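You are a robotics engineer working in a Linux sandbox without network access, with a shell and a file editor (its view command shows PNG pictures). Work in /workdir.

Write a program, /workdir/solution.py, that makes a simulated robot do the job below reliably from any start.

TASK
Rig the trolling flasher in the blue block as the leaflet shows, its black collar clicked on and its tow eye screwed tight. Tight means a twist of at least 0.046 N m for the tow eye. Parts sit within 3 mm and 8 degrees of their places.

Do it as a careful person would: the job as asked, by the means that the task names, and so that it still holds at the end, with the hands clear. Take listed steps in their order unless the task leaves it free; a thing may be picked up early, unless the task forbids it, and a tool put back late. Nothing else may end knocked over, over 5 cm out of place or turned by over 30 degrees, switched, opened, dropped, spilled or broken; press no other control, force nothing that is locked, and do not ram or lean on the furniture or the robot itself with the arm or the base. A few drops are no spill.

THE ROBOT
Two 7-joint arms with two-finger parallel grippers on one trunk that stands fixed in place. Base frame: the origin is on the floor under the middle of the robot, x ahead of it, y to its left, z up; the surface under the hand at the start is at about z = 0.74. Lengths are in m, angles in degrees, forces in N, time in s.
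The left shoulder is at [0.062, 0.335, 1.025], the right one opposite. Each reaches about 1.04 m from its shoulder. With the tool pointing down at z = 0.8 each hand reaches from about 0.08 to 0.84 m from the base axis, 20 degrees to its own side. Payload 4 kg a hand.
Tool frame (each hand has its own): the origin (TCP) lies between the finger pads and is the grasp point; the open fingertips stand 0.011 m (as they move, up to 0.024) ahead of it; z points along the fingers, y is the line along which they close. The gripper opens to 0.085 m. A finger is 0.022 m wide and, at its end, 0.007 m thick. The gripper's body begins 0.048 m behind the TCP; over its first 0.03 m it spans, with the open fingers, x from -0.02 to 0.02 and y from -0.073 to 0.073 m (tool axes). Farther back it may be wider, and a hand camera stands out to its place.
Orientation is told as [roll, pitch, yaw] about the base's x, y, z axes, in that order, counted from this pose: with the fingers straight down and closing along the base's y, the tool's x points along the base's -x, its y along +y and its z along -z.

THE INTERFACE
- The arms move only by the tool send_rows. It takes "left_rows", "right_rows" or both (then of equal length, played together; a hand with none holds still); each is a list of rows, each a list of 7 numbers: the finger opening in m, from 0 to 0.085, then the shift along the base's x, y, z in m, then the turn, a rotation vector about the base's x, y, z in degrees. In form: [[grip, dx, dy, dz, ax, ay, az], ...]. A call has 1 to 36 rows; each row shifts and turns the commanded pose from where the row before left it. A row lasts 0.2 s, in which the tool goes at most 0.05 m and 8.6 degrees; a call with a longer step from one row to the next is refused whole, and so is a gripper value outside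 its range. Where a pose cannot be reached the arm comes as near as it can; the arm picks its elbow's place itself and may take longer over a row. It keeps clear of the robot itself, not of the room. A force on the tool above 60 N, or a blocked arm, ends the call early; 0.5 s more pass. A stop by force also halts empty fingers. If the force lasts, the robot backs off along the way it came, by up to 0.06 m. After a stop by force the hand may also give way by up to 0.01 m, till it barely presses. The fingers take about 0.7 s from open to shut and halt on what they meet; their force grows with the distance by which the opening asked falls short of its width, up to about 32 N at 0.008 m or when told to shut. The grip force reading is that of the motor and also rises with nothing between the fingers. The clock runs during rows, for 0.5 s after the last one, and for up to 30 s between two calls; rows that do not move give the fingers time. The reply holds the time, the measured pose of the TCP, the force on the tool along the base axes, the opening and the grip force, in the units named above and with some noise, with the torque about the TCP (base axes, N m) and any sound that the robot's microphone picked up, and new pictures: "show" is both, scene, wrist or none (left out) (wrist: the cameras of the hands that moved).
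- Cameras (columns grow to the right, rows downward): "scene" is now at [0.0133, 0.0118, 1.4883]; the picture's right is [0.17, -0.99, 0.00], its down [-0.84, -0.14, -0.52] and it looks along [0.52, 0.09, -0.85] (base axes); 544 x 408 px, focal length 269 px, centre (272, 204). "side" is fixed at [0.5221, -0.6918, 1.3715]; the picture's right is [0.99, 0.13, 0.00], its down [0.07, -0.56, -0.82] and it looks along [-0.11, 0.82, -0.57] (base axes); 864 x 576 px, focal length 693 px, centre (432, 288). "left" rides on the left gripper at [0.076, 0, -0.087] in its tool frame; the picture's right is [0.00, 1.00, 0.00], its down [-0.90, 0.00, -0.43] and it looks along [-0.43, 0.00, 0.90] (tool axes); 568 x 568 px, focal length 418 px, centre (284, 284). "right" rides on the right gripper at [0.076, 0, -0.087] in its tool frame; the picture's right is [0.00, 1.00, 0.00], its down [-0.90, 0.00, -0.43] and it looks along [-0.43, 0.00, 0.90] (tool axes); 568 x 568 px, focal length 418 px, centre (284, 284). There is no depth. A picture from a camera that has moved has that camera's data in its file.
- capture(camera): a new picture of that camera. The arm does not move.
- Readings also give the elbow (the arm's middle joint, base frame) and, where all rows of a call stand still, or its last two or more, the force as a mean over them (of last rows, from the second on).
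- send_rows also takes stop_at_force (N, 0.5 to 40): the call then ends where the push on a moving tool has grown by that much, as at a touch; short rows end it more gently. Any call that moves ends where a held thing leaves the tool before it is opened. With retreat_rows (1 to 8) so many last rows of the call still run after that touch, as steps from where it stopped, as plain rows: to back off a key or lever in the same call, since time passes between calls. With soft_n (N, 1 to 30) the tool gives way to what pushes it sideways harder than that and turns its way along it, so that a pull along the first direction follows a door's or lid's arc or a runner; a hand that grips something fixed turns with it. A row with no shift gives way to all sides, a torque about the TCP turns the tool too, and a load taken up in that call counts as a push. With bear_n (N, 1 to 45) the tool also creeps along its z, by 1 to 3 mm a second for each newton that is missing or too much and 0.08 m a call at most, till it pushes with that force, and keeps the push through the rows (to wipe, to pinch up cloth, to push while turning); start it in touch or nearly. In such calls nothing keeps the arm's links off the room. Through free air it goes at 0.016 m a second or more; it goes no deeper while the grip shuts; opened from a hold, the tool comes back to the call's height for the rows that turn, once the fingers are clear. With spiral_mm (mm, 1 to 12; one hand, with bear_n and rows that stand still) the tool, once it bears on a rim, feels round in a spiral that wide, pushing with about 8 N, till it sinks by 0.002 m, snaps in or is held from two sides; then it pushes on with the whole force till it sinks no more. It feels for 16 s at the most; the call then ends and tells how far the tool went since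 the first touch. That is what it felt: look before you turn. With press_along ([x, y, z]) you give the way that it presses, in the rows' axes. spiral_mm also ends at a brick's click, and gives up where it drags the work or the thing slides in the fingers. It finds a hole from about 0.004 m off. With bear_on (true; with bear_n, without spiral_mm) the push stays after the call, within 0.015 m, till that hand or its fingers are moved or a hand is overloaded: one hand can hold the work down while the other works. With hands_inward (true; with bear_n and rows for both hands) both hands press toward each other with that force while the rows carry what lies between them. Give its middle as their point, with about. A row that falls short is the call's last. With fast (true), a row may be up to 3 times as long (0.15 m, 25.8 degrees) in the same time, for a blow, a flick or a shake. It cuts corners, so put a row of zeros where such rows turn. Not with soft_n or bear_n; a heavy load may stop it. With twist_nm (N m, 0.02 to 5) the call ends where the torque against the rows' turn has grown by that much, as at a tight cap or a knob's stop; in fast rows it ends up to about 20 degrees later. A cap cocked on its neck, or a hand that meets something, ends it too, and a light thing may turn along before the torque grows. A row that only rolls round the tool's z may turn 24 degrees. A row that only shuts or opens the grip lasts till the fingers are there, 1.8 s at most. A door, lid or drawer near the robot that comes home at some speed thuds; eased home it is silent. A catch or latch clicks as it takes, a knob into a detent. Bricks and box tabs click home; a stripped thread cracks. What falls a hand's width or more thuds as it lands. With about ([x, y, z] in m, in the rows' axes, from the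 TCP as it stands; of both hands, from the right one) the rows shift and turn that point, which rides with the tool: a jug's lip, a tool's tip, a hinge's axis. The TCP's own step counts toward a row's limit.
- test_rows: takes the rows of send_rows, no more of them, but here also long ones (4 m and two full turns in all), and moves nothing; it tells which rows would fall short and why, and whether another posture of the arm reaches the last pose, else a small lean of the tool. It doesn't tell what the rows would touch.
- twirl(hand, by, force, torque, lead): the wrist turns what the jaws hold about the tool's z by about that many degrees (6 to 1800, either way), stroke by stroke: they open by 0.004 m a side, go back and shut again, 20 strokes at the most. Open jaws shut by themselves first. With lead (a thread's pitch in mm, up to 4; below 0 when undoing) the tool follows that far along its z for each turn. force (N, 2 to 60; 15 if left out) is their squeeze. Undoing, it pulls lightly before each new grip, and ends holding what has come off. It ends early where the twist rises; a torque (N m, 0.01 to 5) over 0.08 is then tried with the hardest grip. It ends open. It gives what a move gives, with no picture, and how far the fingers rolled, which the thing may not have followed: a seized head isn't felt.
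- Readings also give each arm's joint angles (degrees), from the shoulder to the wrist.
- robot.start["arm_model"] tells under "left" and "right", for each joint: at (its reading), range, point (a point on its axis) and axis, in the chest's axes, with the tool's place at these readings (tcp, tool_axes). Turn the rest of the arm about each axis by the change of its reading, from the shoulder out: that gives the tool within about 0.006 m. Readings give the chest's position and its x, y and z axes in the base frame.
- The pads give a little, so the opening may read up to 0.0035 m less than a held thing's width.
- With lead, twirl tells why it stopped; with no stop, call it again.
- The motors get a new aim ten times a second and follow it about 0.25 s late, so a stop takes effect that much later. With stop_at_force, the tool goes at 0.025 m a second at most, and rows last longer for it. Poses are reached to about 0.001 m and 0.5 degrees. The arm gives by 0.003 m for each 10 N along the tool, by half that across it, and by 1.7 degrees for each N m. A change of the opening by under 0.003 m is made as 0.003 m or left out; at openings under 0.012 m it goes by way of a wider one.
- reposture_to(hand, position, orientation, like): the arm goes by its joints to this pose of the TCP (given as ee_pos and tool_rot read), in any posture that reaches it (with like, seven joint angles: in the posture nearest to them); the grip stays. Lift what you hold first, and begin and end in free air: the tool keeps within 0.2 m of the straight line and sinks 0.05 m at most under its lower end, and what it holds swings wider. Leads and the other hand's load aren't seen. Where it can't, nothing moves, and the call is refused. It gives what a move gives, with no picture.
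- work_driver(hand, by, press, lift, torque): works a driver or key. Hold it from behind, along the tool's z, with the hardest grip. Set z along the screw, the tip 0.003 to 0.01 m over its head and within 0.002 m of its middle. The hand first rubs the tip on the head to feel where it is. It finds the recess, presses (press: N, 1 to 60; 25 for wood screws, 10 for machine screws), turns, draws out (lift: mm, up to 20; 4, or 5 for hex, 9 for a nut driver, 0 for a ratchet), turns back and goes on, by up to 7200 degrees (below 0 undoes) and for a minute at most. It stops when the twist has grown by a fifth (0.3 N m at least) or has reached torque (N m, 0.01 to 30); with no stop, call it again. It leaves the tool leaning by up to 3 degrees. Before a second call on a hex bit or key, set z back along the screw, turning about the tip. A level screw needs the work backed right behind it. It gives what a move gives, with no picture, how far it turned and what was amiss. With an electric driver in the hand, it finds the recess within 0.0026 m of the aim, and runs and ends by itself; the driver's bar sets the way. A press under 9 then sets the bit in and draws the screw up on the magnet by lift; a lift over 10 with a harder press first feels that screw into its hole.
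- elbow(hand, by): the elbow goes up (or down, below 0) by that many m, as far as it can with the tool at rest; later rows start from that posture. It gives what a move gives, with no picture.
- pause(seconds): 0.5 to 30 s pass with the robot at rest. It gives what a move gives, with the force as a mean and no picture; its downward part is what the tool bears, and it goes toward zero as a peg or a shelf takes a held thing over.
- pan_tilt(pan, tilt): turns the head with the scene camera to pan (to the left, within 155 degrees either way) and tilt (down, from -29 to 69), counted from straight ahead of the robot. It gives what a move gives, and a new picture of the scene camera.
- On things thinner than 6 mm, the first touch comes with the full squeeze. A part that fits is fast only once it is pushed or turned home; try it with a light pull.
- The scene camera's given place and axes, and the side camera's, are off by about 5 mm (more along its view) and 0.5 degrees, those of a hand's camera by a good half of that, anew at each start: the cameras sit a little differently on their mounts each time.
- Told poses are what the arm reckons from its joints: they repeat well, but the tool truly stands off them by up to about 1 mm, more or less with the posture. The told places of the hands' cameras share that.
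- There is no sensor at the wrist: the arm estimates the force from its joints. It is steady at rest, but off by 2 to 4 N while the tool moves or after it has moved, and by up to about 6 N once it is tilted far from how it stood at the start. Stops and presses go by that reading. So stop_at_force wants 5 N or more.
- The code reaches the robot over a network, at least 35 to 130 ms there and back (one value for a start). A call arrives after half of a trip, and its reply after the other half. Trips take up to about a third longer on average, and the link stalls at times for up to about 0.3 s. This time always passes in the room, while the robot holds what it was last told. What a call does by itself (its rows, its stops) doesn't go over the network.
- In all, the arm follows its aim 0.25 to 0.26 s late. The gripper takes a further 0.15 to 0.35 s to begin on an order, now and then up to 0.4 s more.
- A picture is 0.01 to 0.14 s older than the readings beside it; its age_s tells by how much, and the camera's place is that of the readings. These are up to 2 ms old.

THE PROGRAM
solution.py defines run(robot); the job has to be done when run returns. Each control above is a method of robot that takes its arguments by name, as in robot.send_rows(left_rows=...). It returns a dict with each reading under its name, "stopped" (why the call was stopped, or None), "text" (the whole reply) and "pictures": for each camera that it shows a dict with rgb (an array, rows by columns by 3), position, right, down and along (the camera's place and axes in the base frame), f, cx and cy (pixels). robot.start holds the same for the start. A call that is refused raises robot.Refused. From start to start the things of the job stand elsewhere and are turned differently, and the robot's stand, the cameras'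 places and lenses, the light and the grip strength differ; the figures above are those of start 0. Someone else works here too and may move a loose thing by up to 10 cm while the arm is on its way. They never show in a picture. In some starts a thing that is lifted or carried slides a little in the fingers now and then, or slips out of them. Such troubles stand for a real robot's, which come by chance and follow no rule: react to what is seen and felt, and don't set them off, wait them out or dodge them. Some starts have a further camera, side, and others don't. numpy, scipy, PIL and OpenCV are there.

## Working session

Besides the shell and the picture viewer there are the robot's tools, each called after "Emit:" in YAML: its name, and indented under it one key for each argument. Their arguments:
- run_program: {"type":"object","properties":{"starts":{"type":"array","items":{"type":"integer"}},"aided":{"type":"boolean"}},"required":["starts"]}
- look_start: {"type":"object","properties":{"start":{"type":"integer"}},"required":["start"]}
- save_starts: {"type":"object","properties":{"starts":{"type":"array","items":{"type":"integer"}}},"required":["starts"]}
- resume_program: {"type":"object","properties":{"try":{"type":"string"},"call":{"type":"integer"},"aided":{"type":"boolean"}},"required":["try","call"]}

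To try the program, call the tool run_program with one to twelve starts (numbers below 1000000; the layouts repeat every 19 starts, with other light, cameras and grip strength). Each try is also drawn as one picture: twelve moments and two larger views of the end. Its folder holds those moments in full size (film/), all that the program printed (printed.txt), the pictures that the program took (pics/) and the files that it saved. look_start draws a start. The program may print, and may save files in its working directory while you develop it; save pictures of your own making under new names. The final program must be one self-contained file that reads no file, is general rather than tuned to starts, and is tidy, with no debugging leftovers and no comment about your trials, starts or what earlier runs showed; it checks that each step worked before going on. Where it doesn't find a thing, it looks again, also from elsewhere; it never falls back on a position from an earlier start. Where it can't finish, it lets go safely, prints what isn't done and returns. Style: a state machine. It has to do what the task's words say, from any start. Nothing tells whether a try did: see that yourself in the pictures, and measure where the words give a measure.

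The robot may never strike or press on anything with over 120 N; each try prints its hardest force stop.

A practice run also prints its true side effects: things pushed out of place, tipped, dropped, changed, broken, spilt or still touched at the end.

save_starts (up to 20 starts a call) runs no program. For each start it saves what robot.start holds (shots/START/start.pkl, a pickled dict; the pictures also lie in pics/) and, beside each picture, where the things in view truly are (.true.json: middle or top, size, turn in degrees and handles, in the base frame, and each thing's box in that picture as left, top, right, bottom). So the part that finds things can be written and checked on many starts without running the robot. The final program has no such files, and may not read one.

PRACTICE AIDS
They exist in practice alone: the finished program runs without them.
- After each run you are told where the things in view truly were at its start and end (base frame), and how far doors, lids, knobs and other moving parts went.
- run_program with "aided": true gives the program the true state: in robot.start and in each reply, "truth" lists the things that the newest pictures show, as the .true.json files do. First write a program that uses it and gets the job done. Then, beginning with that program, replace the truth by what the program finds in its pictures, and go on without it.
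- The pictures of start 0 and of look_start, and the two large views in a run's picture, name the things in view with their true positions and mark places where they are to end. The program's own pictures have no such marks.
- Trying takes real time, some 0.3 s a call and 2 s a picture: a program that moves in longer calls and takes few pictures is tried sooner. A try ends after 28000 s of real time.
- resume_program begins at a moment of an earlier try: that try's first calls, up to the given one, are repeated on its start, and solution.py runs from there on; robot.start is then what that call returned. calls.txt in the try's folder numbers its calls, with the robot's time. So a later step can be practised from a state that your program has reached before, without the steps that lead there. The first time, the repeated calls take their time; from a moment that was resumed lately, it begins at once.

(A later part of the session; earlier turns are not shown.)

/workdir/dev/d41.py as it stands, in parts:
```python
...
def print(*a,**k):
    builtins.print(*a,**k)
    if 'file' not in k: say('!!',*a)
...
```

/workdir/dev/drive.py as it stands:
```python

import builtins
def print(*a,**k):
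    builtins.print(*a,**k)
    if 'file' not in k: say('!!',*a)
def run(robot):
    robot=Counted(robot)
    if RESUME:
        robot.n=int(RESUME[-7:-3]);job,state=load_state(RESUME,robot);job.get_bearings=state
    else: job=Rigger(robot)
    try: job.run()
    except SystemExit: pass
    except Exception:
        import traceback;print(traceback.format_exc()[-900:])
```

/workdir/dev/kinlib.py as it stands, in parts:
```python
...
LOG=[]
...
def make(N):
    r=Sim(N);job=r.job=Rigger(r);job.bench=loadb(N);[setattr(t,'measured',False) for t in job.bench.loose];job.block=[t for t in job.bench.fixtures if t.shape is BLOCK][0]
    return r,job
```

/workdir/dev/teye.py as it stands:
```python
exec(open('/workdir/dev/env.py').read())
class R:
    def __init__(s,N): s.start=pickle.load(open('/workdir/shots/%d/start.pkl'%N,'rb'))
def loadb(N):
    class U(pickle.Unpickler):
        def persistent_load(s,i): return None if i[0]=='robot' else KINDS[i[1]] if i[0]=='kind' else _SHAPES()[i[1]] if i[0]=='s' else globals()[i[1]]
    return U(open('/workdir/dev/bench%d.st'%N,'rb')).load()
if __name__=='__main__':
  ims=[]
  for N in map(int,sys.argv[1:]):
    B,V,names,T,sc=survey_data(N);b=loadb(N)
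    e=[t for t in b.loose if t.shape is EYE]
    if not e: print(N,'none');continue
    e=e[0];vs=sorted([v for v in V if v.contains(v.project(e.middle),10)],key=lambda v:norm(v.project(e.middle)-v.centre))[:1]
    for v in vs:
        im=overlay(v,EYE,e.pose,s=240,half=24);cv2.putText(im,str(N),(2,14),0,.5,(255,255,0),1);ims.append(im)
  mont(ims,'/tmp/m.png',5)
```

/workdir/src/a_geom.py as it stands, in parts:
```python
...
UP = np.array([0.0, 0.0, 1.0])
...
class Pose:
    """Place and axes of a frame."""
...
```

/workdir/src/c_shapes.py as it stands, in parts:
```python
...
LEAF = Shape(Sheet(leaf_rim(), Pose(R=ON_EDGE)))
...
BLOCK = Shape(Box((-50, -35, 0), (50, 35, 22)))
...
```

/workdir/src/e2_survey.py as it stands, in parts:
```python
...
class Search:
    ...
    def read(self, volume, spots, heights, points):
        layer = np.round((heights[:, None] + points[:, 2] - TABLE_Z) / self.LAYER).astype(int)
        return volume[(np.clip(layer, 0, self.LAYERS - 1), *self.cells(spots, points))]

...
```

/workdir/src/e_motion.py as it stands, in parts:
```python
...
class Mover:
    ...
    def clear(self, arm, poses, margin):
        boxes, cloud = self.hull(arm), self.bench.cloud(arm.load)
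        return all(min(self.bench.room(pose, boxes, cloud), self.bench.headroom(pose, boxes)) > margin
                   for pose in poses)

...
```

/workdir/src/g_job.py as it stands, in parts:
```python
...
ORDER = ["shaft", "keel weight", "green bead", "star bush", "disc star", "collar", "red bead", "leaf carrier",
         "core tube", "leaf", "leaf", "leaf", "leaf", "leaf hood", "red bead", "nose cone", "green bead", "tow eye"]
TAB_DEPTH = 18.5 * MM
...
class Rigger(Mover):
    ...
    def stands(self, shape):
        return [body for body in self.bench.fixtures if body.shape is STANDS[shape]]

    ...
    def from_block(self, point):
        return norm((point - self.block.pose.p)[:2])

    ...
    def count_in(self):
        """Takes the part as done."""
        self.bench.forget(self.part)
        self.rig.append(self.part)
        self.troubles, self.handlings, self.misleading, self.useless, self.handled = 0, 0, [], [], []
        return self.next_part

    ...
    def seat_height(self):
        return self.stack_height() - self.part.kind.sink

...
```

```bash
cd /workdir && sed -n 580,865p src/g_job.py
```

```text
        views, prior = [arm.look(), arm.look(second)], block.pose
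        rough = best_move(BLOCK, prior, views, shifts(*LEVEL * 0.005))
        block.pose = fit(BLOCK, rough, views, [0.003, 0.003, 0.0002], [0.01, 0.01, 2])[0]
        note("block", block, prior, 0, views)
        goal, mouth = block.pose @ prior.inverse() @ goal, block.pose.p[2] + BLOCK.height
        arm.move(goal.shifted(UP * 0.015), step=0.02)
        for along, across in ((0, 0), (1.5, 0), (-1.5, 0), (0, 1.2), (0, -1.2), (3, 0), (-3, 0), (0, 2.4), (0, -2.4)):
            arm.settle(goal.shifted(block.pose.R @ [along * MM, across * MM, 0.004]), arm.held.p)
            depth = self.work_tab_in(mouth)
            if depth > TAB_DEPTH - 0.003:
                self.let_go(Pose(block.pose(UP * (BLOCK.height - TAB_DEPTH)), block.pose.R))
                self.shaft, self.felt = self.part, True
                return self.draw_back
            arm.slide(UP * (depth + 0.006), step=0.005)
        raise Trouble("the shaft does not go into the block")

    def work_tab_in(self, mouth):
        """Lowers the tab; where it sticks in the slot, twists it to and fro under a push. Tells how deep it has got."""
        arm = self.arm
        depth, twist = mouth - self.lower(TAB_DEPTH + 0.008, force=8)[2], 0
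        log(arm, "in %.1f" % (depth / MM))
        for angle in (0, 2, -2, 4, -4, 7, -7, 0):
            if not -1 * MM < depth < TAB_DEPTH - 0.003:
                break
            foot = arm.pose(arm.held.p)
            arm.press(12 if depth < 0.005 else 20, -UP, swung(arm.aim, foot, angle - twist))
            depth, twist = mouth - arm.pose(arm.held.p)[2], angle
            log(arm, "twisted %d: %.1f" % (angle, depth / MM))
        if depth > TAB_DEPTH - 0.003:
            arm.press(15, -UP)
            log(arm, "home %.1f" % ((mouth - arm.pose(arm.held.p)[2]) / MM))
        return depth

    def measure_shaft(self, views):
        """Measures the shaft's lean from the sides of its bare upper stretch."""
        height, last = self.stack_height(), self.rig[-1]
        pieces = [Rod(max(height / MM + 1, 150), SHAFT.height / MM - 0.5)]
        if SHAFT.height - height < 0.04:
            pieces += last.shape.raised(height - last.shape.height)
        bare = Shape(*pieces)
        upright = Pose(self.shaft.pose.p, self.block.pose.R)
        pivot = UP * TAB_DEPTH / 2
        rough = best_move(bare, upright, views, np.c_[np.zeros((2, 3)), LEVEL * np.radians(2.6)], pivot)
        pose, share = fit(bare, rough, views, 0.0001, [1.5, 1.5, 0.01], reaches=(2, 2), pivot=pivot)
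        note("shaft", Thing(Kind("rod", bare, "", 0, 223, 0), pose), upright, share, views)
        if share < 0.45:
            raise Trouble("the shaft's tip is not to be seen")
        self.shaft.pose = Pose(upright.p, pose.R)

    def stack_height(self, count=None):
        """How far up the shaft the parts on it reach, or the first of them."""
        return 25 * MM + sum(thing.kind.rise for thing in self.rig[1:count])

    def on_axis(self, thing):
        """Where a rigged thing sits if the shaft stands plumb."""
        height = self.stack_height(self.rig.index(thing)) - thing.kind.sink
        return Pose(self.shaft.pose.p + UP * height, spin(thing.pose.yaw))

    def on_shaft(self, height, az):
        """The tool pose that has the held part's foot at a height on the shaft, with the camera side toward az."""
        held, shaft = self.arm.held, self.shaft.pose
        axis = -UP if self.part.shape is EYE else held.axis
        R = hand(az, upright_tilt(axis))
        return pinching(shaft(UP * height), swing(R @ axis, shaft.axis) @ R, held.p)

    def lower_on_shaft(self, height, **options):
        """Lowers the held part along the shaft toward a height, and tells how far above that it has stopped."""
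        shaft, arm = self.shaft.pose, self.arm
        foot = self.lower(shaft.local(arm.pose(arm.held.p))[2] - height, -shaft.axis, **options)
        log(arm, "lowered to %.1f: %.1f short" % (height / MM, (shaft.local(foot)[2] - height) / MM))
        return shaft.local(foot)[2] - height

    # ------------------------------------------------------------ parts that go on the shaft

    def looks_at_tip(self, az):
        """Two poses from which the camera sees the shaft's tip beside the held part."""
        over = self.on_shaft(SHAFT.height + 0.014, az)
        back = -np.sign(hand_angles(over.R)[1] - 5) * heading(az)
        reach = max(0.045, norm(self.part.shape.corners[:, :2]).max() + 0.02)
        if back @ heading(az) > 0:
            reach = 0.015
        return [over.shifted(reach * back + way * heading(az + 90)) for way in (0.045, -0.045)]

    def can_thread(self):
        """Whether the hand clears the shaft and the parts on it, as the part now sits in the fingers."""
        tilt = upright_tilt(self.arm.held.axis)
        return 44 < tilt < 70 or -42 < tilt < -26

    def sides(self, seat):
        """From where the hand can come to the shaft, the best first; after a trouble, rather from another side."""
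        arm = self.arm
        cloud, boxes = self.bench.cloud(self.part, *self.rig), hand_boxes(spread_for(arm.width))
        square, options = self.block.pose.yaw - (self.on_shaft(seat, 0) @ arm.held).yaw, []
        for angle in range(0, 360, 10):
            az = square + angle
            low, looks = self.on_shaft(seat, az), self.looks_at_tip(az)
            away = low.shifted(self.way_out(low) + UP * 0.02)
            gap = min(self.bench.room(pose, boxes, cloud) for pose in (low, away))
            if gap > 3 * MM:
                cost = self.effort(arm, low) + max(self.strain(arm, pose) for pose in looks)
                cost += max(0, 0.02 - gap) / 0.003
                cost += {STAR: 12, CARRIER: 4}.get(self.part.shape, 0) * (angle % 90 > 0)
                cost += 5 * (self.troubles > 0 and self.side is not None and abs(wrap(az - self.side)) < 25)
                poses = looks[0].shifted(UP * 0.02), *looks, self.on_shaft(SHAFT.height, az), low, away
                options.append((cost, az, poses))
        for _, az, poses in sorted(options, key=lambda option: option[0]):
            if self.reaches(arm, *poses):
                yield az, poses[1:]

    def way_out(self, pose):
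        """The level step that takes open fingers off the shaft."""
        return -0.06 * unit(pose.axis * [1, 1, 0])

    def thread(self):
        """Puts the held part over the shaft's tip."""
        arm = self.arm
        top, seat, self.felt = SHAFT.height, self.seat_height(), False
        for self.side, poses in itertools.islice(self.sides(seat), 8 * self.can_thread()):
            if self.go(arm, poses[0], poses[1:]):
                break
        else:
            return self.lay_aside()
        views = [arm.look(), arm.look(poses[1])]
        self.measure_shaft(views)
        self.check_hold(views)
        if not self.can_thread():
            return self.lay_aside()
        arm.move(self.on_shaft(top + 0.014, self.side), step=0.02)
        arm.settle(self.on_shaft(top + 0.004, self.side), arm.held.p)
        log(arm, "settled", self.on_shaft(top + 0.004, self.side))
        arm.heard = ""
        entry = min(0.014, top - seat - 0.002)
        if self.lower_on_shaft(top - entry, force=8) > max(entry - 0.005, 0.002):
            raise Trouble("the %s does not go over the shaft" % self.part.kind.name)
        return self.seat

    def seat(self):
        """Lowers the part onto the one below and lets go. If it slips, it slides there by itself."""
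        arm, part = self.arm, self.part
        try:
            self.descend(self.seat_height())
            if part.shape is COLLAR:
                self.push_till_click()
        except Trouble:
            if arm.load:
                raise
        self.let_go(Pose(self.shaft.pose(UP * self.seat_height()), (arm.pose @ arm.held).R))
        return self.press_collar if part.shape is COLLAR and not self.clicked else self.draw_back

    def seat_height(self):
        return self.stack_height() - self.part.kind.sink

    def descend(self, seat):
        """The star and the collar have to find the bush's boss on their way down, the hood the tips of the leaves.

        The other parts slide the last bit by themselves if the fingers meet the rig first.
        """
        arm, shape = self.arm, self.part.shape
        wide_bore, near = shape in (STAR, COLLAR), {COLLAR: 0.0045, STAR: 0.006, HOOD: 0.003}.get(shape, 0.02)
        if SHAFT.height - seat > 0.035:
            self.lower_on_shaft(seat + 0.018, step=0.005, force=10)
        for offset in np.r_[np.zeros((1, 3)), circle(4) * 1.2 * MM]:
            if wide_bore:
                arm.settle(self.on_shaft(seat + 0.013, self.side).shifted(offset), arm.held.p)
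            else:
                arm.slide(offset)
            above = self.lower_on_shaft(seat - 0.005, step=0.0012, force=6) - 0.005
            if above < near:
                self.felt = -0.003 < above < 0.0045
                return
            arm.slide(UP * 0.008 - offset * (not wide_bore), step=0.004)
        raise Trouble("the %s does not go down to its place" % self.part.kind.name)

    def push_till_click(self):
        arm = self.arm
        for force in (18, 30, 45):
            arm.heard = ""
            try:
                arm.press(force, -self.shaft.pose.axis, rest=8)
            finally:
                self.clicked = "snap" in arm.heard or "click" in arm.heard
            log(arm, "pushed %d" % force)
            if self.clicked:
                return

    def press_collar(self):
        """Presses the collar down with the fingertips, one on each side of the bush's boss, till it clicks."""
        arm, gap = self.arm, 0.017
        corner = np.array([-PAD_HALF, 0, fingertip(gap)])
        arm.slide(UP * 0.018, step=0.008)
        arm.grip = gap
        for back in (1.0, 3.0, -1.0):
            spot = self.part.pose(UP * COLLAR.height) - back * MM * heading(self.side)
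            pose = pinching(spot, hand(self.side, THREAD_TILT), corner)
            arm.move(pose.shifted(UP * 0.02), step=0.01)
            arm.settle(pose.shifted(UP * 0.012), corner, rise=6 * MM)
            arm.slide(-UP * 0.015, step=0.0012, stop_at_force=8)
            log(arm, "touch", pose)
            self.push_till_click()
            arm.slide(UP * 0.012, step=0.005)
            if self.clicked:
                break
        return self.draw_back

    def draw_back(self):
        """Takes the fingers off the shaft and looks whether the part is in its place."""
        arm, part = self.arm, self.part
        lifted = arm.aim.shifted(UP * 0.015)
        arm.move(lifted, step=0.008)
        arm.grip = max(arm.grip, 0.04)
        view = arm.look(lifted.shifted(self.way_out(lifted) + UP * 0.01), step=0.02)
        seen = presence(part, view, self.bench.board)
        note("rigged", part, None, seen, [view])
        return self.count_in() if seen > PLAIN or self.felt else self.check_shaft

    def check_shaft(self):
        """Looks whether a part that has slipped over the shaft has come down to its place."""
        arm, part = self.arm, self.part
        part.pose = Pose(self.shaft.pose(UP * self.seat_height()), self.block.pose.R)
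        pose = Pose(part.pose.p + UP * 0.035 - 0.06 * heading(self.side), hand(self.side, THREAD_TILT))
        arm.set_grip(0.06, rest=3)
        self.travel(arm, pose)
        view = arm.look()
        angles = range(0, 90, 8) if part.shape in (STAR, CARRIER) else (0,)
        turns = [Thing(part.kind, part.pose @ Pose(R=spin(angle))) for angle in angles]
        rated = [(presence(each, view, self.bench.board), each.pose) for each in turns]
        seen, part.pose = max(rated, key=lambda each: each[0])
        note("checked", part, None, seen, [view])
        if seen < PLAIN:
            self.bench.forget(part)
            return self.survey
        return self.press_collar if part.shape is COLLAR and not self.clicked else self.count_in()

    # ------------------------------------------------------------ the leaves

    def leaf_seat(self, slot, turned=0.0):
        return self.rigged(CARRIER)[0].pose @ Pose(R=spin(90 * slot + turned)) @ Pose(LEAF_SEAT)

    def place_rotor(self, pose):
        self.rigged(CARRIER)[0].pose = pose
        for leaf in self.rigged(LEAF):
            leaf.pose = self.leaf_seat(leaf.slot)

    def measure_spinner(self, thing, views):
        """The pose of the star or the carrier, which turn freely on the shaft."""
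        shape, prior, fits = thing.shape, self.on_axis(thing), []
        for angle in range(-45, 45, 5):
            rough = best_move(shape, prior @ Pose(R=spin(angle)), views, shifts(*LEVEL * 0.005))
            fits.append(fit(shape, rough, views, [0.002, 0.002, 0.0012], [0.5, 0.5, 5], (4, 3, 2, 2)))
        note("rotor", Thing(thing.kind, max(fits, key=lambda each: each[1])[0]), thing.pose, max(each[1] for each in fits), views)
        return max(fits, key=lambda each: each[1])[0]

    def askew(self, thing):
        return wrap(thing.pose.yaw - self.block.pose.yaw, 90)

    def over_slot(self, slot, turned=0.0):
        """The tool poses in which the held leaf is brought to a slot, the last with the leaf in its seat."""
        seat = self.leaf_seat(slot, turned)
        goal = seat @ self.arm.held.inverse()
        return [goal.shifted(UP * 0.03 + seat.R @ [0.015, 0.02, 0]), goal.shifted(UP * 0.028), goal]

    def empty_slots(self):
        return set(range(4)) - {leaf.slot for leaf in self.rigged(LEAF)}

    def carry_low(self, arm, goal, then):
        """Brings a leaf to the rig low over the middle of the board, where a fall does least harm; tells if it did."""
        start, foot = arm.aim, self.block.pose.p
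        for rise, inward, share in itertools.product((0, 0.025), (0.06, 0.04), (0, 0.5, 1)):
            out = start.shifted(self.bench.board.R @ [-inward, 0, rise])
            side = azimuth(out.p - foot) + share * wrap(azimuth(goal.p - foot) - azimuth(out.p - foot))
            near = Pose(at_height(foot + 0.125 * heading(side), out.p[2]), goal.R)
            path = [out, near, Pose(at_height(blend(near, goal, 0.35).p, goal.p[2] + 0.005), goal.R), goal]
            if self.from_block(start.p) > 0.125 and self.clear(arm, spread([start, *path], 0.01)[1:], 0.007):
                if self.roomy(arm, arm.chain.follow(arm.joints, spread([start, *path, *then]))):
                    log(arm, "low %d %d %.1f" % (rise / MM, inward / MM, share))
                    return arm.move(*path, step=0.02)
        return False

    def slot_leaf(self):
        """Stands the held leaf in a slot of the carrier, with its jagged edge inward."""
        arm, part, empty = self.arm, self.part, self.empty_slots()
        for slot in sorted(empty, key=lambda slot: self.strain(arm, self.over_slot(slot)[1])):
            poses = self.over_slot(slot)
            if self.carry_low(arm, poses[0], poses[1:]) or self.go(arm, poses[0], poses[1:]):
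                break
        else:
```

```bash
cd /workdir && cat dev/kinsim.py && cat mk.sh && (timeout 500 python3 dev/kinsim.py 0 1 2 3 4 5 6 7 8 9 > /tmp/k0.txt 2>&1 &) ; (timeout 500 python3 dev/kinsim.py 10 11 12 13 14 15 16 17 18 > /tmp/k1.txt 2>&1 &) ; sleep 1
```

```text
exec(open('/workdir/dev/kinlib.py').read())
for N in map(int,sys.argv[1:]):
    t0=time.time();r,job=make(N)
    state=job.next_part;LOG.clear();n=0
    while state and n<160:
        try:
            if state==job.next_part and len(job.rig)<18: LOG.append('| '+ORDER[len(job.rig)][:7]+':')
            state=state();n+=1
        except Trouble as e:
            LOG.append('\n  TROUBLE %s in %s %s lean %.0f\n'%(e,state.__name__,job.part.middle.round(3),lean(job.part.pose.axis)))
            if state==job.finish or len(job.rig)==0: break
            job.arm.load=None;job.leave(job.arm);job.part.pose=Pose(job.shaft.pose(UP*job.stack_height()),job.shaft.pose.R);job.part.slot=0;state=job.count_in()
    print(N,'%.0fs hops %d'%(time.time()-t0,r.hops),' '.join(LOG).replace('shut ','').replace('settled ','>'),flush=True)
#!/bin/bash
# usage: mk.sh [UNTIL] [RESUME file]
cd /workdir
(cat src/*.py dev/dbg.py; echo "UNTIL=${1:-99};RESUME='${2:+/workdir/$2}'"; cat ${DRIVE:-dev/drive.py}) > solution.py
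python3 -c "exec(open('/workdir/solution.py').read())"
```

```bash
cd /workdir && cat src/fs_slide.py; sleep 100; cat /tmp/k0.txt /tmp/k1.txt | cut -c1-900
```

```text
# ---------------------------------------------------------------- ways to slide a part

OVERHANG = 16 * MM  # of a flat part's middle, when it leans off the board
STRIDE, TWIST = 10 * MM, 10
# To turn a flat part: the opening round it, the degrees by which the hand starts ahead of it, and the play left then.
LOOSE_HOLDS = {LEAF: (0.05, 35, 13), STAR: (0.078, 5, 13)}
SLIDING_TILTS = (0, 12, -12, 25, -25, 38, -38, 50, 62)
SLIDING_SIDES = range(0, 360, 30)


def touching(point, az, tilt, opening):
    """The tool pose that has the lowest edge of the fingertips on a point."""
    return pinching(point, hand(az, tilt), np.array([-np.sign(tilt) * PAD_HALF, 0, fingertip(opening)]))


def collisions(tool, boxes, cloud, shifts, grain=2.5 * MM):
    """For each level shift of a tool whose y is level, whether one of its boxes then holds a point of the cloud."""
    ways = np.array([np.cross(tool.R[:, 1], UP), tool.R[:, 1]])
    beyond = (tool.R.T @ (cloud - tool.p).T)[:, None, None] - boxes.T[..., None]
    x, y, z = (past[::-1 if rate > 0 else 1] / rate for past, rate in zip(beyond, ways.sum(0) @ tool.R + 1e-9))
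    enter, leave = np.maximum(x[0], z[0]), np.minimum(x[1], z[1])
    cells = np.round(ways @ shifts.T / grain).astype(int)
    low, high = cells.min(1, keepdims=True), cells.max(1, keepdims=True) + 1
    marks = np.zeros((high - low + 1).ravel(), int)
    for along, across, sign in ((enter, y[0], 1), (enter, y[1], -1), (leave, y[0], -1), (leave, y[1], 1)):
        corners = np.ceil(np.array([along[enter < leave], across[enter < leave]]) / grain).astype(int)
        np.add.at(marks, tuple(np.clip(corners, low, high) - low), sign)
    return marks.cumsum(0).cumsum(1)[tuple(cells - low)] > 0


class Chart:
    """The holds, turns and places of a part on the board, in steps, and how far it is to each of these states.

    In hold 0 the shut fingertips stand on the part and drag it. In holds 1 and 2 they stand on the board to both sides
    of it and turn it left or right. Tight spots count as longer, and so do those where the hand has little choice.
    """

    def __init__(self, bench, part, cloud, arms):
        self.bench, self.part, self.arms = bench, part, arms
        lines = [np.clip(here + STRIDE * np.arange((-most - here) // STRIDE, (most - here) // STRIDE + 2), -most, most)
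                 for here, most in zip(bench.board.local(part.middle), bench.half + OVERHANG)]
        self.shifts = (bench.board([[x, y, 0] for x in lines[0] for y in lines[1]]) - part.middle) * [1, 1, 0]
        self.angles = np.arange(0.0, 360 if part.flat else 1, TWIST)
        self.angles[1:] += wrap(bench.board.yaw - part.sides()[0], TWIST)
        self.states = np.arange(3 * len(self.angles) * len(self.shifts)).reshape(3, -1, *map(len, lines))
        self.inset, self.gaps = bench.inset(part.middle + self.shifts), self.room_for_part(cloud)
        self.cloud = cloud[cloud[:, 2] > (BOARD_Z + 3 * MM if part.flat else part.cloud[:, 2].max())]
        self.spots = self.drag_spots()
        choice = np.array([self.ways_to_drag() / 10, *self.ways_to_turn()])
        with np.errstate(divide="ignore"):
            self.tolls = (1 + 2 * (self.inset < 0.025) + 8 * MM / np.clip(self.gaps + MM, 0, None) + 3 / choice).ravel()
        self.distances = self.previous = None

    def room_for_part(self, cloud):
        """In each state, the gap round the part. What it lies against just now does not count."""
        part, plan, heights = self.part, Plan(self.part.shape, self.part.pose), self.part.cloud[:, 2]
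        low = BOARD_Z - 1.5 * MM if part.flat else heights.min() - 3 * MM
        beside = cloud[(cloud[:, 2] > low) & (cloud[:, 2] < heights.max() + 0.012) & (plan.outside(cloud) > 1.5 * MM)]
        place, point = np.nonzero(cdist(self.shifts[:, :2], (beside - part.middle)[:, :2]) < part.shape.radius + 0.025)
        gaps, around = np.full((len(self.angles), len(self.shifts)), 0.025), beside[point] - self.shifts[place]
        for row, angle in zip(gaps, self.angles):
            np.minimum.at(row, place, plan.outside(swung(Pose(), part.middle, angle).local(around)))
        return gaps

    def drag_spots(self):
        """Where the shut fingertips may stand on the part, from its middle."""
        spots = [0.027 * heading(az) for az in self.part.sides() if self.part.flat]
        spots += [0.032 * heading(az + 45) for az in self.part.sides() if self.part.shape is STAR]
        return np.array([np.zeros(3), *spots])

    def hand_fits(self, az, opening, height, tilts, offsets=np.zeros((1, 3))):
        """With how many tilts the hand can touch down at each place, at some offsets from the part's middle."""
        shifts, count = offsets[:, None] + self.shifts, 0
        boxes = hand_boxes(opening) + [[-3.5 * MM], [3.5 * MM]]
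        for tilt in tilts:
            tool = touching(at_height(self.part.middle, height), az, tilt, opening)
            reached = np.any([abs(norm(arm.chain.wrist(tool) + self.shifts) - 0.51) < 0.19 for arm in self.arms], 0)
            count += reached & ~collisions(tool, boxes, self.cloud, shifts.reshape(-1, 3)).reshape(len(offsets), -1)
        return count * (self.bench.inset(self.part.middle + shifts) > 5 * MM)

    def ways_to_turn(self):
        if not self.part.flat:
            return [np.zeros_like(self.gaps)] * 2
        sides, (opening, ahead, play) = self.part.sides(), LOOSE_HOLDS[self.part.shape]
        fits = np.concatenate([self.hand_fits(sides[0] + angle, opening, BOARD_Z, [0]) for angle in self.angles])
        fits = fits * np.roll(fits, 1, 0) * np.roll(fits, -1, 0) * (self.inset > 0.019)
        return [2 * np.mean([np.roll(fits, round((sides[0] - side - lead) / TWIST), 0) for side in sides], 0)
                for lead in (ahead + play / 2, -ahead - play / 2)]

    def ways_to_drag(self):
        offsets = np.concatenate([self.spots @ spin(angle).T for angle in self.angles])
        top = BOARD_Z if self.part.flat else self.part.cloud[:, 2].max()
        fits = sum(self.hand_fits(az, 0.0, top, SLIDING_TILTS, offsets) for az in SLIDING_SIDES)
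        return fits.reshape(len(self.angles), len(self.spots), -1).max(1)

    def survey(self, barred=()):
        """Works out the distances, on ways that avoid some states. Close to the edge, they lead only in or out."""
        start, edges, count = self.states.ravel(), [], len(self.shifts)
        drags = [(0, 0, *step) for step in itertools.product((-1, 0, 1), repeat=2) if any(step)]
        for step in [(1, 0, 0, 0), (-1, 0, 0, 0), (0, 1, 0, 0), (0, -1, 0, 0), *drags]:
            end = np.roll(self.states, step, (0, 1, 2, 3)).ravel()
            lengths = norm(self.shifts[end % count] - self.shifts[start % count])
            inset, inward = self.inset[end % count], self.inset[end % count] - self.inset[start % count]
            open_way = (self.hold(end) == -step[1] % 3) | bool(step[0])
            open_way &= (inset > 0.01) | (inward > 0.5 * lengths) | (inward < -0.9 * lengths)
            open_way &= np.isfinite(self.tolls[end]) & (lengths < 1.5 * STRIDE) & ~np.isin(end, barred)
            costs = (lengths[open_way] / STRIDE + 0.5 * abs(step[1])) * self.tolls[end[open_way]] + 15 * abs(step[0])
            edges.append((costs + 1e-6, start[open_way], end[open_way]))
        costs, *ends = stack(edges)
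        here = norm(self.shifts).argmin() + self.gaps.size * np.arange(3)
        self.distances, self.previous, _ = dijkstra(csr_matrix((costs, ends), (len(start),) * 2), indices=here,
                                                    return_predecessors=True, min_only=True)

    def hold(self, state):
        return state // self.gaps.size

    def nearest(self, wanted):
        """The wanted states that the part can be dragged to, the nearest first."""
        distances = self.distances[:self.gaps.size]
        states = np.flatnonzero(wanted.ravel() & np.isfinite(distances) & (distances > 0))
        return states[np.argsort(distances[states])]

    def route(self, state):
        """The states on the way to one, without the present."""
        states = []
        while self.previous[state] >= 0:
            states, state = [state] + states, self.previous[state]
        return states

    def move(self, state):
        angle, place = divmod(state % self.gaps.size, len(self.shifts))
        return swung(Pose(), self.part.middle, self.angles[angle]).shifted(self.shifts[place])

    def stretches(self, route):
        """The first moves of a route, as many as can be made in one hold and without a look, then ever fewer."""
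        count = len(list(itertools.takewhile(lambda state: self.hold(state) == self.hold(route[0]), route)))
        count = min(20, count - 5 * (count == len(route) > 8))
        while count:
            yield [Pose(), *map(self.move, route[:count])]
            count = int(0.7 * count)

    def drags(self, moves):
        """Ways to drag the part through moves: a cost, the hand's opening and its path."""
        part, cloud = self.part, self.part.cloud
        for spot in part.middle + self.spots:
            aside = norm((cloud - spot)[:, :2])
            top = at_height(spot, cloud[aside < aside.min() + 0.008, 2].max())
            if all(self.bench.inset(move(top)) > 3 * MM for move in moves[1:]):
                for az, tilt in itertools.product(SLIDING_SIDES, SLIDING_TILTS):
                    start = touching(top, az, tilt, 0.0)
                    yield norm(spot - part.middle) / 0.01 + abs(tilt) / 10, 0.0, [move @ start for move in moves]

    def swivels(self, moves):
        """Ways to turn the part through moves. The hand turns farther, as the part has play between the fingers."""
        (opening, ahead, play), sense = LOOSE_HOLDS[self.part.shape], np.sign(moves[1].yaw)
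        moves = [*moves, swung(moves[-1], self.part.middle, sense * play)]
        for az in self.part.sides() + sense * ahead:
            start = touching(at_height(self.part.middle, BOARD_Z), az, 0, opening)
            yield 0, opening, [move @ start for move in moves]

    def ways_off(self):
        """The directions and lengths of short shifts that take the part clear of what it rests on or sticks at."""
        part, plan, top = self.part, Plan(self.part.shape, self.part.pose), self.part.cloud[:, 2].max()
        near = self.cloud[(self.cloud[:, 2] < top + 0.015) & (norm((self.cloud - part.middle)[:, :2]) < 0.13)]
        walls = near[near[:, 2] > top + 0.007]
        for az in range(0, 360, 15):
            for length in np.arange(0.01, 0.05, 0.005):
                shift = length * heading(az)
                if (plan.outside(walls - shift).min(initial=1) < plan.outside(walls).min(initial=0)
                        or self.bench.inset(part.middle + shift) < 0.015):
                    break
                if plan.outside(near - shift).min(initial=1) > 4 * MM:
                    yield az, length
                    break

    def shoves(self):
        """Ways to push the part off with the shut fingertips, which stand on the board behind it."""
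        middle, cloud, boxes = self.part.middle, self.part.cloud, hand_boxes(0.0)
        around = cKDTree(self.cloud[self.cloud[:, 2] < BOARD_Z + 0.02, :2])
        for (az, length), aside in itertools.product(self.ways_off(), np.array([0, 10, -10, 20, -20, 28, -28]) * MM):
            way, across = heading(az), heading(az + 90)
            rear = ((cloud - middle) @ way)[abs((cloud - middle) @ across - aside) < 5 * MM].min(initial=1)
            spot = at_height(middle + aside * across + (rear - 0.018) * way, BOARD_Z)
            track = np.linspace(spot, spot + (length + 0.011) * way, 6)
            if self.bench.inset(spot) > 5 * MM and around.query(track[:, :2])[0].min() > 9 * MM:
                for side, tilt in itertools.product(SLIDING_SIDES, SLIDING_TILTS[:5]):
                    path = [touching(point, side, tilt, 0.0) for point in track[[0, -1]]]
                    if box_gaps(boxes, path[0].local(cloud[::4])) > 2 * MM:
                        yield (length + abs(aside)) / 0.005 + abs(tilt) / 10, 0.0, path
```

```bash
cd /workdir && sleep 60; cat /tmp/k0.txt /tmp/k1.txt | cut -c1-1200; grep -n "def props" -A22 src/d_world.py; grep -n "^import\|^from" src/a_geom.py
```

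```text
The flasher is rigged.
0 133s hops 83 | shaft: l(-90,-32) in 22.5 l(-90,57) | keel we: l(59,51) >l(9,52) | green b: l(-90,52) >l(-70,52) | star bu: l(-75,51) >l(-75,51) | disc st: l(-89,52) >l(-90,51) | collar: l(-75,51) inward 39 l(-75,51) >l(-75,51) | red bea: l(0,52) >l(9,52) | leaf ca: l(26,51) >l(0,52) | core tu: l(0,52) >l(9,52) | leaf: r(0,-8) in 0.0 r(-90,-8) | leaf: r(-3,-8) in 0.0 r(179,-8) turned -60 r(119,-8) | leaf: r(0,-8) in 0.0 r(-60,-7) turned -75 r(-135,-8) | leaf: r(0,-8) in 0.0 r(-45,-7) turned 45 r(0,-7) | leaf ho: r(102,52) inward 60 r(102,52) >r(74,52) | red bea: l(89,0) set down l(64,2) l(80,-37) >l(10,50) | nose co: l(-75,51) >l(-65,52) | green b: l(-89,0) set down l(-76,-1) l(-92,-30) >l(-79,60) | tow eye: r(153,-7) set down r(85,61) r(86,0)
The flasher is rigged.
10 108s hops 53 | shaft: l(-90,-32) in 22.5 l(-89,57) | keel we: l(-74,52) inward 20 l(-74,52) >l(-64,51) | green b: l(-74,51) >l(-64,51) | star bu: l(-48,52) >l(-64,51) | disc st: l(-124,-8) set down l(-101,61) | disc st: l(-89,52) >l(-89,51) | collar: l(-59,52) >l(-69,51) | red bea: l(-89,52) >l(-69,51) | leaf ca: l(-60,52) >l(-69,51) | core tu: l(0,52) >l(10,51) | leaf: r(-1,-8) in -0.0 r(-39,-8) turned 25 r(-14,-8) | leaf: r(2,-7) in -0.0 r(-104,-8) | leaf: r(0,-8) in -0.0 r(165,-7) turned 60 r(-134,-7) | leaf: r(-2,-8) in -0.0 r(135,-7) turned -45 r(90,-7) | leaf ho: r(68,52) >r(65,51) | red bea: r(75,52) >r(75,52) | nose co: r(105,52) >r(75,52) | green b: r(90,52) inward 29 r(90,52) >r(80,52) | tow eye: r(78,0) inward 30 r(78,0)
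142:    def props(self, thing):
143-        """Whether a flat part rests on something besides the board or the table."""
144-        cloud, floor, top = self.cloud(thing), self.floor(thing.middle), thing.cloud[:, 2].max()
145-        low = cloud[(cloud[:, 2] > floor + 3 * MM) & (cloud[:, 2] < top + 0.007)]
146-        overlap = 0 if top > floor + 3 * MM else 2.5 * MM
147-        return thing.flat and bool(np.any(Plan(thing.shape, thing.pose).outside(low) < -overlap))
148-
149-    def pile(self, thing):
150-        """A thing and the flat parts that it overlaps."""
151-        plan = Plan(thing.shape, thing.pose)
152-        return [thing, *[each for each in self.loose if each.flat and plan.outside(each.cloud).min() < 2 * MM]]
153-
154-    def rim_near(self, thing):
155-        """The board's edge, where it rises above a thing's foot."""
156-        return self.rim if self.floor(thing.middle) < BOARD_Z else self.rim[:0]
157-
158-    def forget(self, thing):
159-        self.loose = [each for each in self.loose if each is not thing]
160-
161-    def bodies(self, *but):
162-        return [body for body in self.fixtures + self.loose + self.rig if body not in but]
163-
164-    def cloud(self, *but):
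18:import collections
19:import contextlib
20:import copy
21:import itertools
23:import cv2
24:import numpy as np
25:from scipy.sparse import csr_matrix
26:from scipy.sparse.csgraph import dijkstra
27:from scipy.spatial import cKDTree
28:from scipy.spatial.distance import cdist
29:from scipy.spatial.transform import Rotation
```

```bash
cd /workdir && pkill -f kinsim; cat dev/kinlib.py; cat src/e_motion.py
```

```text
"""offline kinematic test of the planner: kinsim.py layouts..."""
exec(open('/workdir/dev/teye.py').read().split("if __name__")[0])
import time
class Sim:
    class Refused(Exception): pass
    def __init__(s,N):
        s.start=pickle.load(open('/workdir/shots/%d/start.pkl'%N,'rb'));s.ch={n:Chain(s.start,n) for n in('left','right')}
        s.q={n:PARKED.copy() for n in s.ch};s.p={n:s.ch[n].forward(s.q[n])[0] for n in s.ch};s.o={n:.085 for n in s.ch};s.hops=0
        s.start={**s.start,**s.reply()}
    def reply(s):
        r=dict(stopped=None,text='heard: snap',t=0)
        for n in s.ch:
            r[n+'_ee_pos']=s.p[n].p;r[n+'_tool_rot']=Rotation.from_matrix(s.p[n].R@FINGERS_DOWN).as_euler('xyz',degrees=True)
            r[n+'_opening']=s.o[n];r[n+'_force']=[0,0,0];r[n+'_joint angles']=s.q[n]
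        return r
    def send_rows(s,**kw):
        for n in s.ch:
            for row in kw.get(n+'_rows',[]):
                g=s.p[n].nudged(np.r_[row[1:4],np.radians(row[4:])])
                for p in spread([s.p[n],g])[1:]:
                    q=s.ch[n].solve(s.q[n],p,12)
                    if q is None or np.any(abs(q)>s.ch[n].limits[:,1]): raise Trouble('row fails %s %s %s'%(n,s.q[n].round(),p.p))
                    s.q[n]=q
                s.p[n]=g;s.o[n]=row[0] if row[0]>0 else s.job.grasp.width*(sys._getframe(3).f_code.co_name!='lead') if s.job.grasp and (s.job.arms[n=='left'].load or sys._getframe(3).f_code.co_name in('take','pinch_tip')) else 0.
        return s.reply()
    def pause(s,**kw): return s.reply()
    def twirl(s,**kw): return {**s.reply(),'stopped':'torque asked for'}
    def reposture_to(s,hand,position,orientation,like):
        p=Pose(position,Rotation.from_euler('xyz',orientation,degrees=True).as_matrix()@FINGERS_DOWN)
        q=s.ch[hand].solve(np.array(like),p,20);s.hops+=1
        z=min(s.ch[hand].forward(e)[0].p[2] for e in np.linspace(s.q[hand],q,9))
        if z<min(p.p[2],s.p[hand].p[2])-.05: print('   !! sinks');raise s.Refused()
        s.q[hand]=q;s.p[hand]=p;return s.reply()
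class V:
    covered=0
    def in_hand(s): return s
def _look(self,*poses,**kw): self.move(*poses,rest=1,**kw);return V()
Arm.look=_look
fit=lambda shape,pose,*a,**k:(pose,1.0)
best_move=lambda shape,pose,*a,**k:pose
Rigger.find_again=lambda self,thing,views:thing.pose
presence=lambda *a:1
HOOD.draw=lambda *a:0;Rigger.measure_foot=lambda *a:None
Rigger.measure_spinner=lambda self,t,v:t.pose
Rigger.check_rim_hold=lambda *a:None
_low=Rigger.lower
def _lower(self,distance,down=-UP,**k):
    st=sys._getframe(1).f_code.co_name
    if st=='lower_on_shaft' and sys._getframe(2).f_code.co_name=='start_eye': distance-=.009
    elif st in('put_back','set_down'): distance-=.001
    elif st in('stand_shaft',) or k.get('force')==6: distance-=.004
    return _low(self,distance,down,**k)
Rigger.lower=_lower
note=lambda *a:None
LOG=[]
def log(a,tag='',tgt=None):
    if tag in('shut','settled','set down','touch') or tag.startswith(('turned','back','in ','swung','inward')):
        az,t=hand_angles(a.pose.R);LOG.append('%s %s(%d,%d)'%(tag,a.name[0],az,t))
def make(N):
    r=Sim(N);job=r.job=Rigger(r);job.bench=loadb(N);[setattr(t,'measured',False) for t in job.bench.loose];job.block=[t for t in job.bench.fixtures if t.shape is BLOCK][0]
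    return r,job


# ---------------------------------------------------------------- moving about

PARKED = np.array([0.0, 0, 0, 52, 0, 95, 0])


def joint_line(a, b, step):
    return np.linspace(a, b, int(abs(b - a).max() / step) + 2)[1:]


class Mover:
    """Takes the hands from place to place, clear of the things on the bench and of the walls round it.

    Long ways are made by the joints, short ones by rows.
    """

    def __init__(self, robot):
        self.robot = robot
        self.arms = [Arm(robot, "right"), Arm(robot, "left")]
        self.bench = None

    def hull(self, arm):
        """Boxes round a hand and what it holds."""
        boxes = hand_boxes(arm.opening if arm.load else max(arm.grip, arm.opening))
        if not arm.load:
            return boxes
        points = arm.held(arm.load.shape.cloud)
        cells = np.floor(points / 0.025) @ [1, 100, 10000]
        lumps = [points[cells == cell] for cell in np.unique(cells)]
        return np.concatenate([boxes, [[lump.min(0) - MM, lump.max(0) + MM] for lump in lumps]])

    def roomy(self, arm, track):
        """Whether the arm has leeway all along a joint path. Where it is short of it now, it may use a little more."""
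        if track is None:
            return False
        cloud = self.bench.cloud(arm.load)
        tall = cloud[cloud[:, 2] > 0.92][::3]
        least = np.minimum(0, self.leeway(arm, arm.joints, tall) - [0.02, 0.02, 0.02, 0.025, 0.025, 0.005])
        return all(np.all(self.leeway(arm, q, tall) >= least) for q in track[::-2])

    def leeway(self, arm, q, tall):
        """A posture's spare room: to the two walls, under the elbow, to trunk and shoulders, to tall things."""
        tool, points, _ = arm.chain.forward(q)
        forearm, fist = np.linspace(points[3], points[5], 6), np.linspace(points[5], tool.p, 5)
        limb = np.concatenate([forearm, fist])[:, :2]
        posts = np.array([[0, 0], *[each.chain.shoulder[:2] for each in self.arms]])
        return np.r_[self.bench.board.p[:2] + WALLS - limb.max(0), points[3, 2] - arm.chain.shoulder[2] - 0.07,
                     norm(limb).min() - 0.16, norm(fist[:, None, :2] - posts).min() - 0.15,
                     norm(forearm[:, None] - tall).min(initial=1) - 0.075]

    def postures(self, arm, poses):
        """Postures at the first of some poses, from which the arm can go through the others."""
        path = spread(poses)
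        return (q for q in arm.chain.postures(poses[0]) if self.roomy(arm, arm.chain.follow(q, path)))

    def reaches(self, arm, *poses):
        return next(self.postures(arm, poses), None) is not None

    def clear(self, arm, poses, margin):
        boxes, cloud = self.hull(arm), self.bench.cloud(arm.load)
        return all(min(self.bench.room(pose, boxes, cloud), self.bench.headroom(pose, boxes)) > margin
                   for pose in poses)

    def free_above(self, arm, pose):
        """The lowest pose over a given one that has free air all round, as far as the arm reaches."""
        for _ in range(30):
            higher = pose.shifted(UP * 0.01)
            if self.clear(arm, [pose], 0.028) or norm(arm.chain.wrist(higher)) > 0.715:
                break
            pose = higher
        return pose

    def passable(self, arm, stops):
        """Whether the arm can go by its joints from stop to stop."""
        if any(q is None for q in stops):
            return False
        track = np.concatenate([joint_line(a, b, 2.5) for a, b in zip(stops, stops[1:])])
        if not self.roomy(arm, track) or not all(arm.chain.within(q) for q in stops[1:]):
            return False
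        tools = [arm.chain.forward(q)[0] for q in track]
        ends = np.array([arm.chain.forward(stops[0])[0].p, tools[-1].p])
        return all(self.clear(arm, [tool], min(0.025, norm(ends - tool.p).min() / 4)) for tool in tools[::-1])

    def joint_route(self, arm, goal):
        """The stops of the lowest way by the joints that touches nothing, or None."""
        start = arm.joints
        routes = [[start, goal]]
        for height in (0.9, 0.98, 1.05, 1.11, 1.17):
            a, b = arm.chain.lifted(start, height), arm.chain.lifted(goal, height)
            routes += [[start, a, goal], [start, b, goal], [start, a, b, goal]]
        routes += [[start, a, PARKED, b, goal], [start, PARKED, goal]]
        for lift, bend in itertools.product((15, 30, 45), (0, 20, -15)):
            c, d = (q - [0, min(lift, q[1] + 15), 0, -bend, 0, 0, 0] for q in (start, goal))
            routes += [[start, c, b, goal], [start, a, d, goal], [start, c, d, goal], [start, c, PARKED, d, goal]]
        return next((stops for stops in routes if self.passable(arm, stops)), None)

    def ride(self, arm, stops, goal):
        """Goes along a route in hops that keep the tool near a straight line."""
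        hops = [q for a, b in zip(stops, stops[1:]) if abs(b - a).max() > 1 for q in arm.chain.hops(a, b)]
        poses = [arm.chain.forward(q)[0] for q in hops[:-1]] + [goal]
        for pose, q in zip(poses, hops):
            if not arm.reposture(pose, q):
                half = (arm.joints + q) / 2
                if not (arm.reposture(arm.chain.forward(half)[0], half) and arm.reposture(pose, q)):
                    return False
        return True

    def glance(self, arm, *steps):
        """A picture from the first of some nearby places that the hand can get to, else from where it is."""
        for step in steps:
            path = spread([arm.aim, arm.aim.shifted(step)])
            if norm(arm.chain.wrist(path[-1])) < 0.722 and self.roomy(arm, arm.chain.follow(arm.joints, path)):
                if self.clear(arm, path[-1:], 0.004):
                    return arm.look(path[-1], step=0.015)
        return arm.look()

    def look_down(self, arm, eye, target):
        """A picture taken from eye, or from a little farther out, toward a target; None if the arm can't get there."""
        arm.grip = OPEN
        for ahead, az in itertools.product((0, 0.04, 0.08), (0, 40, -40)):
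            place = eye + [ahead, 0, 0]
            along = unit(target - place)
            right = unit(np.cross(along, heading(az)))
            if self.go(arm, Pose(place, np.c_[right, np.cross(along, right), along]) @ arm.mount.inverse()):
                return arm.look()
        return None

    def sweep(self, turn_number):
        """Pictures from above along the whole board, each half by the hand on its side; each turn from other places."""
        board, views = self.bench.board, []
        for k, y in enumerate(np.linspace(0.41, -0.41, 7 + turn_number % 3)):
            eye = board([(0.08, -0.05)[(k + turn_number) % 2], y, 0.4])
            views.append(self.look_down(self.arms[int(y > 0.01)], eye, board([-0.03 * (turn_number % 2), 0.8 * y, 0])))
        return [view for view in views if view]

    def leave(self, arm):
        """Rises into free air."""
        risen = self.free_above(arm, arm.aim)
        if risen is not arm.aim:
            arm.move(risen, step=0.02)

    def go(self, arm, goal, then=()):
        """Brings a hand to a goal, in a posture from which it can go on through the poses of then; tells if it did."""
        for other in self.arms:
            if other is not arm:
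                self.park(other)
        if norm(goal.p - arm.aim.p) < 0.2 and norm(rotvec(goal.R @ arm.aim.R.T)) < 0.6:
            if self.clear(arm, spread([arm.aim, goal])[1:], 0.005):
                if self.roomy(arm, arm.chain.follow(arm.joints, spread([arm.aim, goal, *then]))) and arm.move(goal):
                    return True
        self.leave(arm)
        entry = self.free_above(arm, goal)
        if not self.clear(arm, spread([entry, goal]), 0.002):
            return False
        for q in self.postures(arm, [entry, goal, *then]):
            stops = self.joint_route(arm, q)
            if stops and self.ride(arm, stops, entry) and (entry is goal or arm.move(goal, step=0.02)):
                return True
        return False

    def travel(self, arm, goal, then=()):
        if not self.go(arm, goal, then):
            raise Trouble("the %s arm finds no way" % arm.name)

    def park(self, arm):
        """Folds an arm up out of the way."""
        if abs(arm.joints - PARKED)[[1, 3, 5]].max() < 8 and norm(arm.pose.p - arm.chain.forward(PARKED)[0].p) < 0.03:
            return
        self.leave(arm)
        stops = self.joint_route(arm, PARKED)
        if not (stops and self.ride(arm, stops, arm.chain.forward(PARKED)[0])):
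            raise Trouble("the %s arm cannot make way" % arm.name)
```

```bash
cd /workdir && sed -i "s/('turned','back','in ','swung','inward')/('turned','back','in ','swung','inward','low ')/" dev/kinlib.py && cat > dev/kinleaf.py <<'EOF'
exec(open('/workdir/dev/kinlib.py').read())
for N in map(int,sys.argv[1:]):
    t0=time.time();r,job=make(N)
    b=job.block
    for name in ORDER[:9]:
        t=[x for x in job.bench.loose if x.kind.name==name][0];job.part=t
        if name=='shaft':
            t.pose=Pose(b.pose(UP*(BLOCK.height-TAB_DEPTH)),b.pose.R);job.shaft=t
        else: t.pose=Pose(job.shaft.pose(UP*job.seat_height()),b.pose.R)
        job.count_in()
    state=job.next_part;LOG.clear();n=0
    while state and len(job.rig)<13:
        try:
            if state==job.next_part: LOG.append('|')
            state=state()
        except Trouble as e:
            LOG.append('TROUBLE %s'%e);break
    print(N,'%.0fs hops %d'%(time.time()-t0,r.hops),'d=%.3f'%job.from_block(job.stands(LEAF)[0].pose.p),' '.join(l for l in LOG if not l.startswith(('in ','shut'))),flush=True)
EOF
(timeout 500 python3 dev/kinleaf.py 0 1 2 3 4 5 6 7 8 9 > /tmp/k0.txt 2>&1 &) ; timeout 500 python3 dev/kinleaf.py 10 11 12 13 14 15 16 17 18 > /tmp/k1.txt 2>&1; sleep 15; cat /tmp/k0.txt /tmp/k1.txt
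```

```text
0 4s hops 6 d=0.188 | low 0 60 0.0 r(0,-8) | turned -60 r(119,-8) | low 0 60 0.0 r(0,-8) turned -75 r(-135,-8) | low 0 60 0.0 r(0,-8) turned -45 r(-90,-8)
1 4s hops 9 d=0.189 | low 0 60 0.0 r(0,-8) | turned -30 r(149,-8) | low 0 60 0.0 r(-1,-8) turned 60 r(29,-8) | low 0 60 0.5 r(-2,-8) turned -30 r(89,-8)
2 5s hops 7 d=0.323 | | low 0 60 0.0 r(-4,-8) | low 25 60 0.5 r(-2,-8) |
3 5s hops 8 d=0.322 | | low 25 60 1.0 r(0,-8) | low 0 60 0.0 r(0,-8) |
4 5s hops 9 d=0.189 | | low 25 60 1.0 r(-1,-8) | low 0 60 0.0 r(-3,-7) |
5 2s hops 5 d=0.188 | low 0 60 0.0 r(-2,-8) turned -15 r(-105,-7) | low 0 60 0.0 r(2,-8) | low 0 60 0.5 r(0,-8) turned 60 r(-135,-7) | low 0 60 0.5 r(-1,-8) turned 45 r(179,-8)
6 5s hops 8 d=0.234 | | low 25 60 1.0 r(-4,-8) | low 0 60 0.0 r(-1,-8) |
7 5s hops 10 d=0.188 | | | low 0 60 0.0 r(-1,-8) |
8 5s hops 8 d=0.233 | | low 25 60 1.0 r(-1,-8) | low 0 60 0.0 r(0,-8) |
9 4s hops 10 d=0.323 | low 0 60 0.0 r(-1,-8) | turned 15 r(-164,-7) | low 0 60 0.5 r(0,-8) turned -60 r(45,-7) | low 0 60 0.0 r(-2,-8) turned -45 r(-89,-8)
10 2s hops 4 d=0.188 | low 0 60 0.0 r(-1,-8) | low 0 60 0.0 r(2,-7) turned -60 r(120,-7) | low 0 60 0.0 r(0,-8) turned -75 r(-134,-7) | low 0 60 0.0 r(-2,-8) turned -45 r(-89,-8)
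11 5s hops 7 d=0.188 | | low 25 60 1.0 r(-2,-8) | low 0 60 0.0 r(-2,-7) |
12 2s hops 5 d=0.188 | low 0 60 0.0 r(-2,-8) turned -15 r(-105,-7) | low 0 60 0.0 r(0,-8) | low 0 60 0.5 r(0,-8) turned 60 r(-135,-7) | low 0 60 0.5 r(-2,-8) turned 45 r(179,-8)
13 6s hops 8 d=0.188 | | low 25 60 1.0 r(0,-8) | low 0 60 0.0 r(0,-8) |
14 5s hops 8 d=0.322 | | low 25 60 1.0 r(-4,-8) | low 0 60 0.0 r(0,-8) |
15 5s hops 10 d=0.233 | low 0 60 0.0 r(-1,-8) | | turned -30 r(149,-7) | low 0 60 0.0 r(-1,-8) turned 30 r(0,-8)
16 5s hops 8 d=0.322 | | low 25 60 1.0 r(-3,-8) | low 0 60 0.0 r(0,-8) |
17 5s hops 10 d=0.322 | | low 0 60 0.0 r(0,-7) | |
18 2s hops 5 d=0.188 | low 0 60 0.0 r(0,-8) turned -15 r(-104,-7) | low 0 60 0.0 r(0,-8) | low 0 60 0.5 r(0,-8) turned 60 r(-134,-7) | low 0 60 0.5 r(-1,-8) turned 45 r(-179,-8)
```

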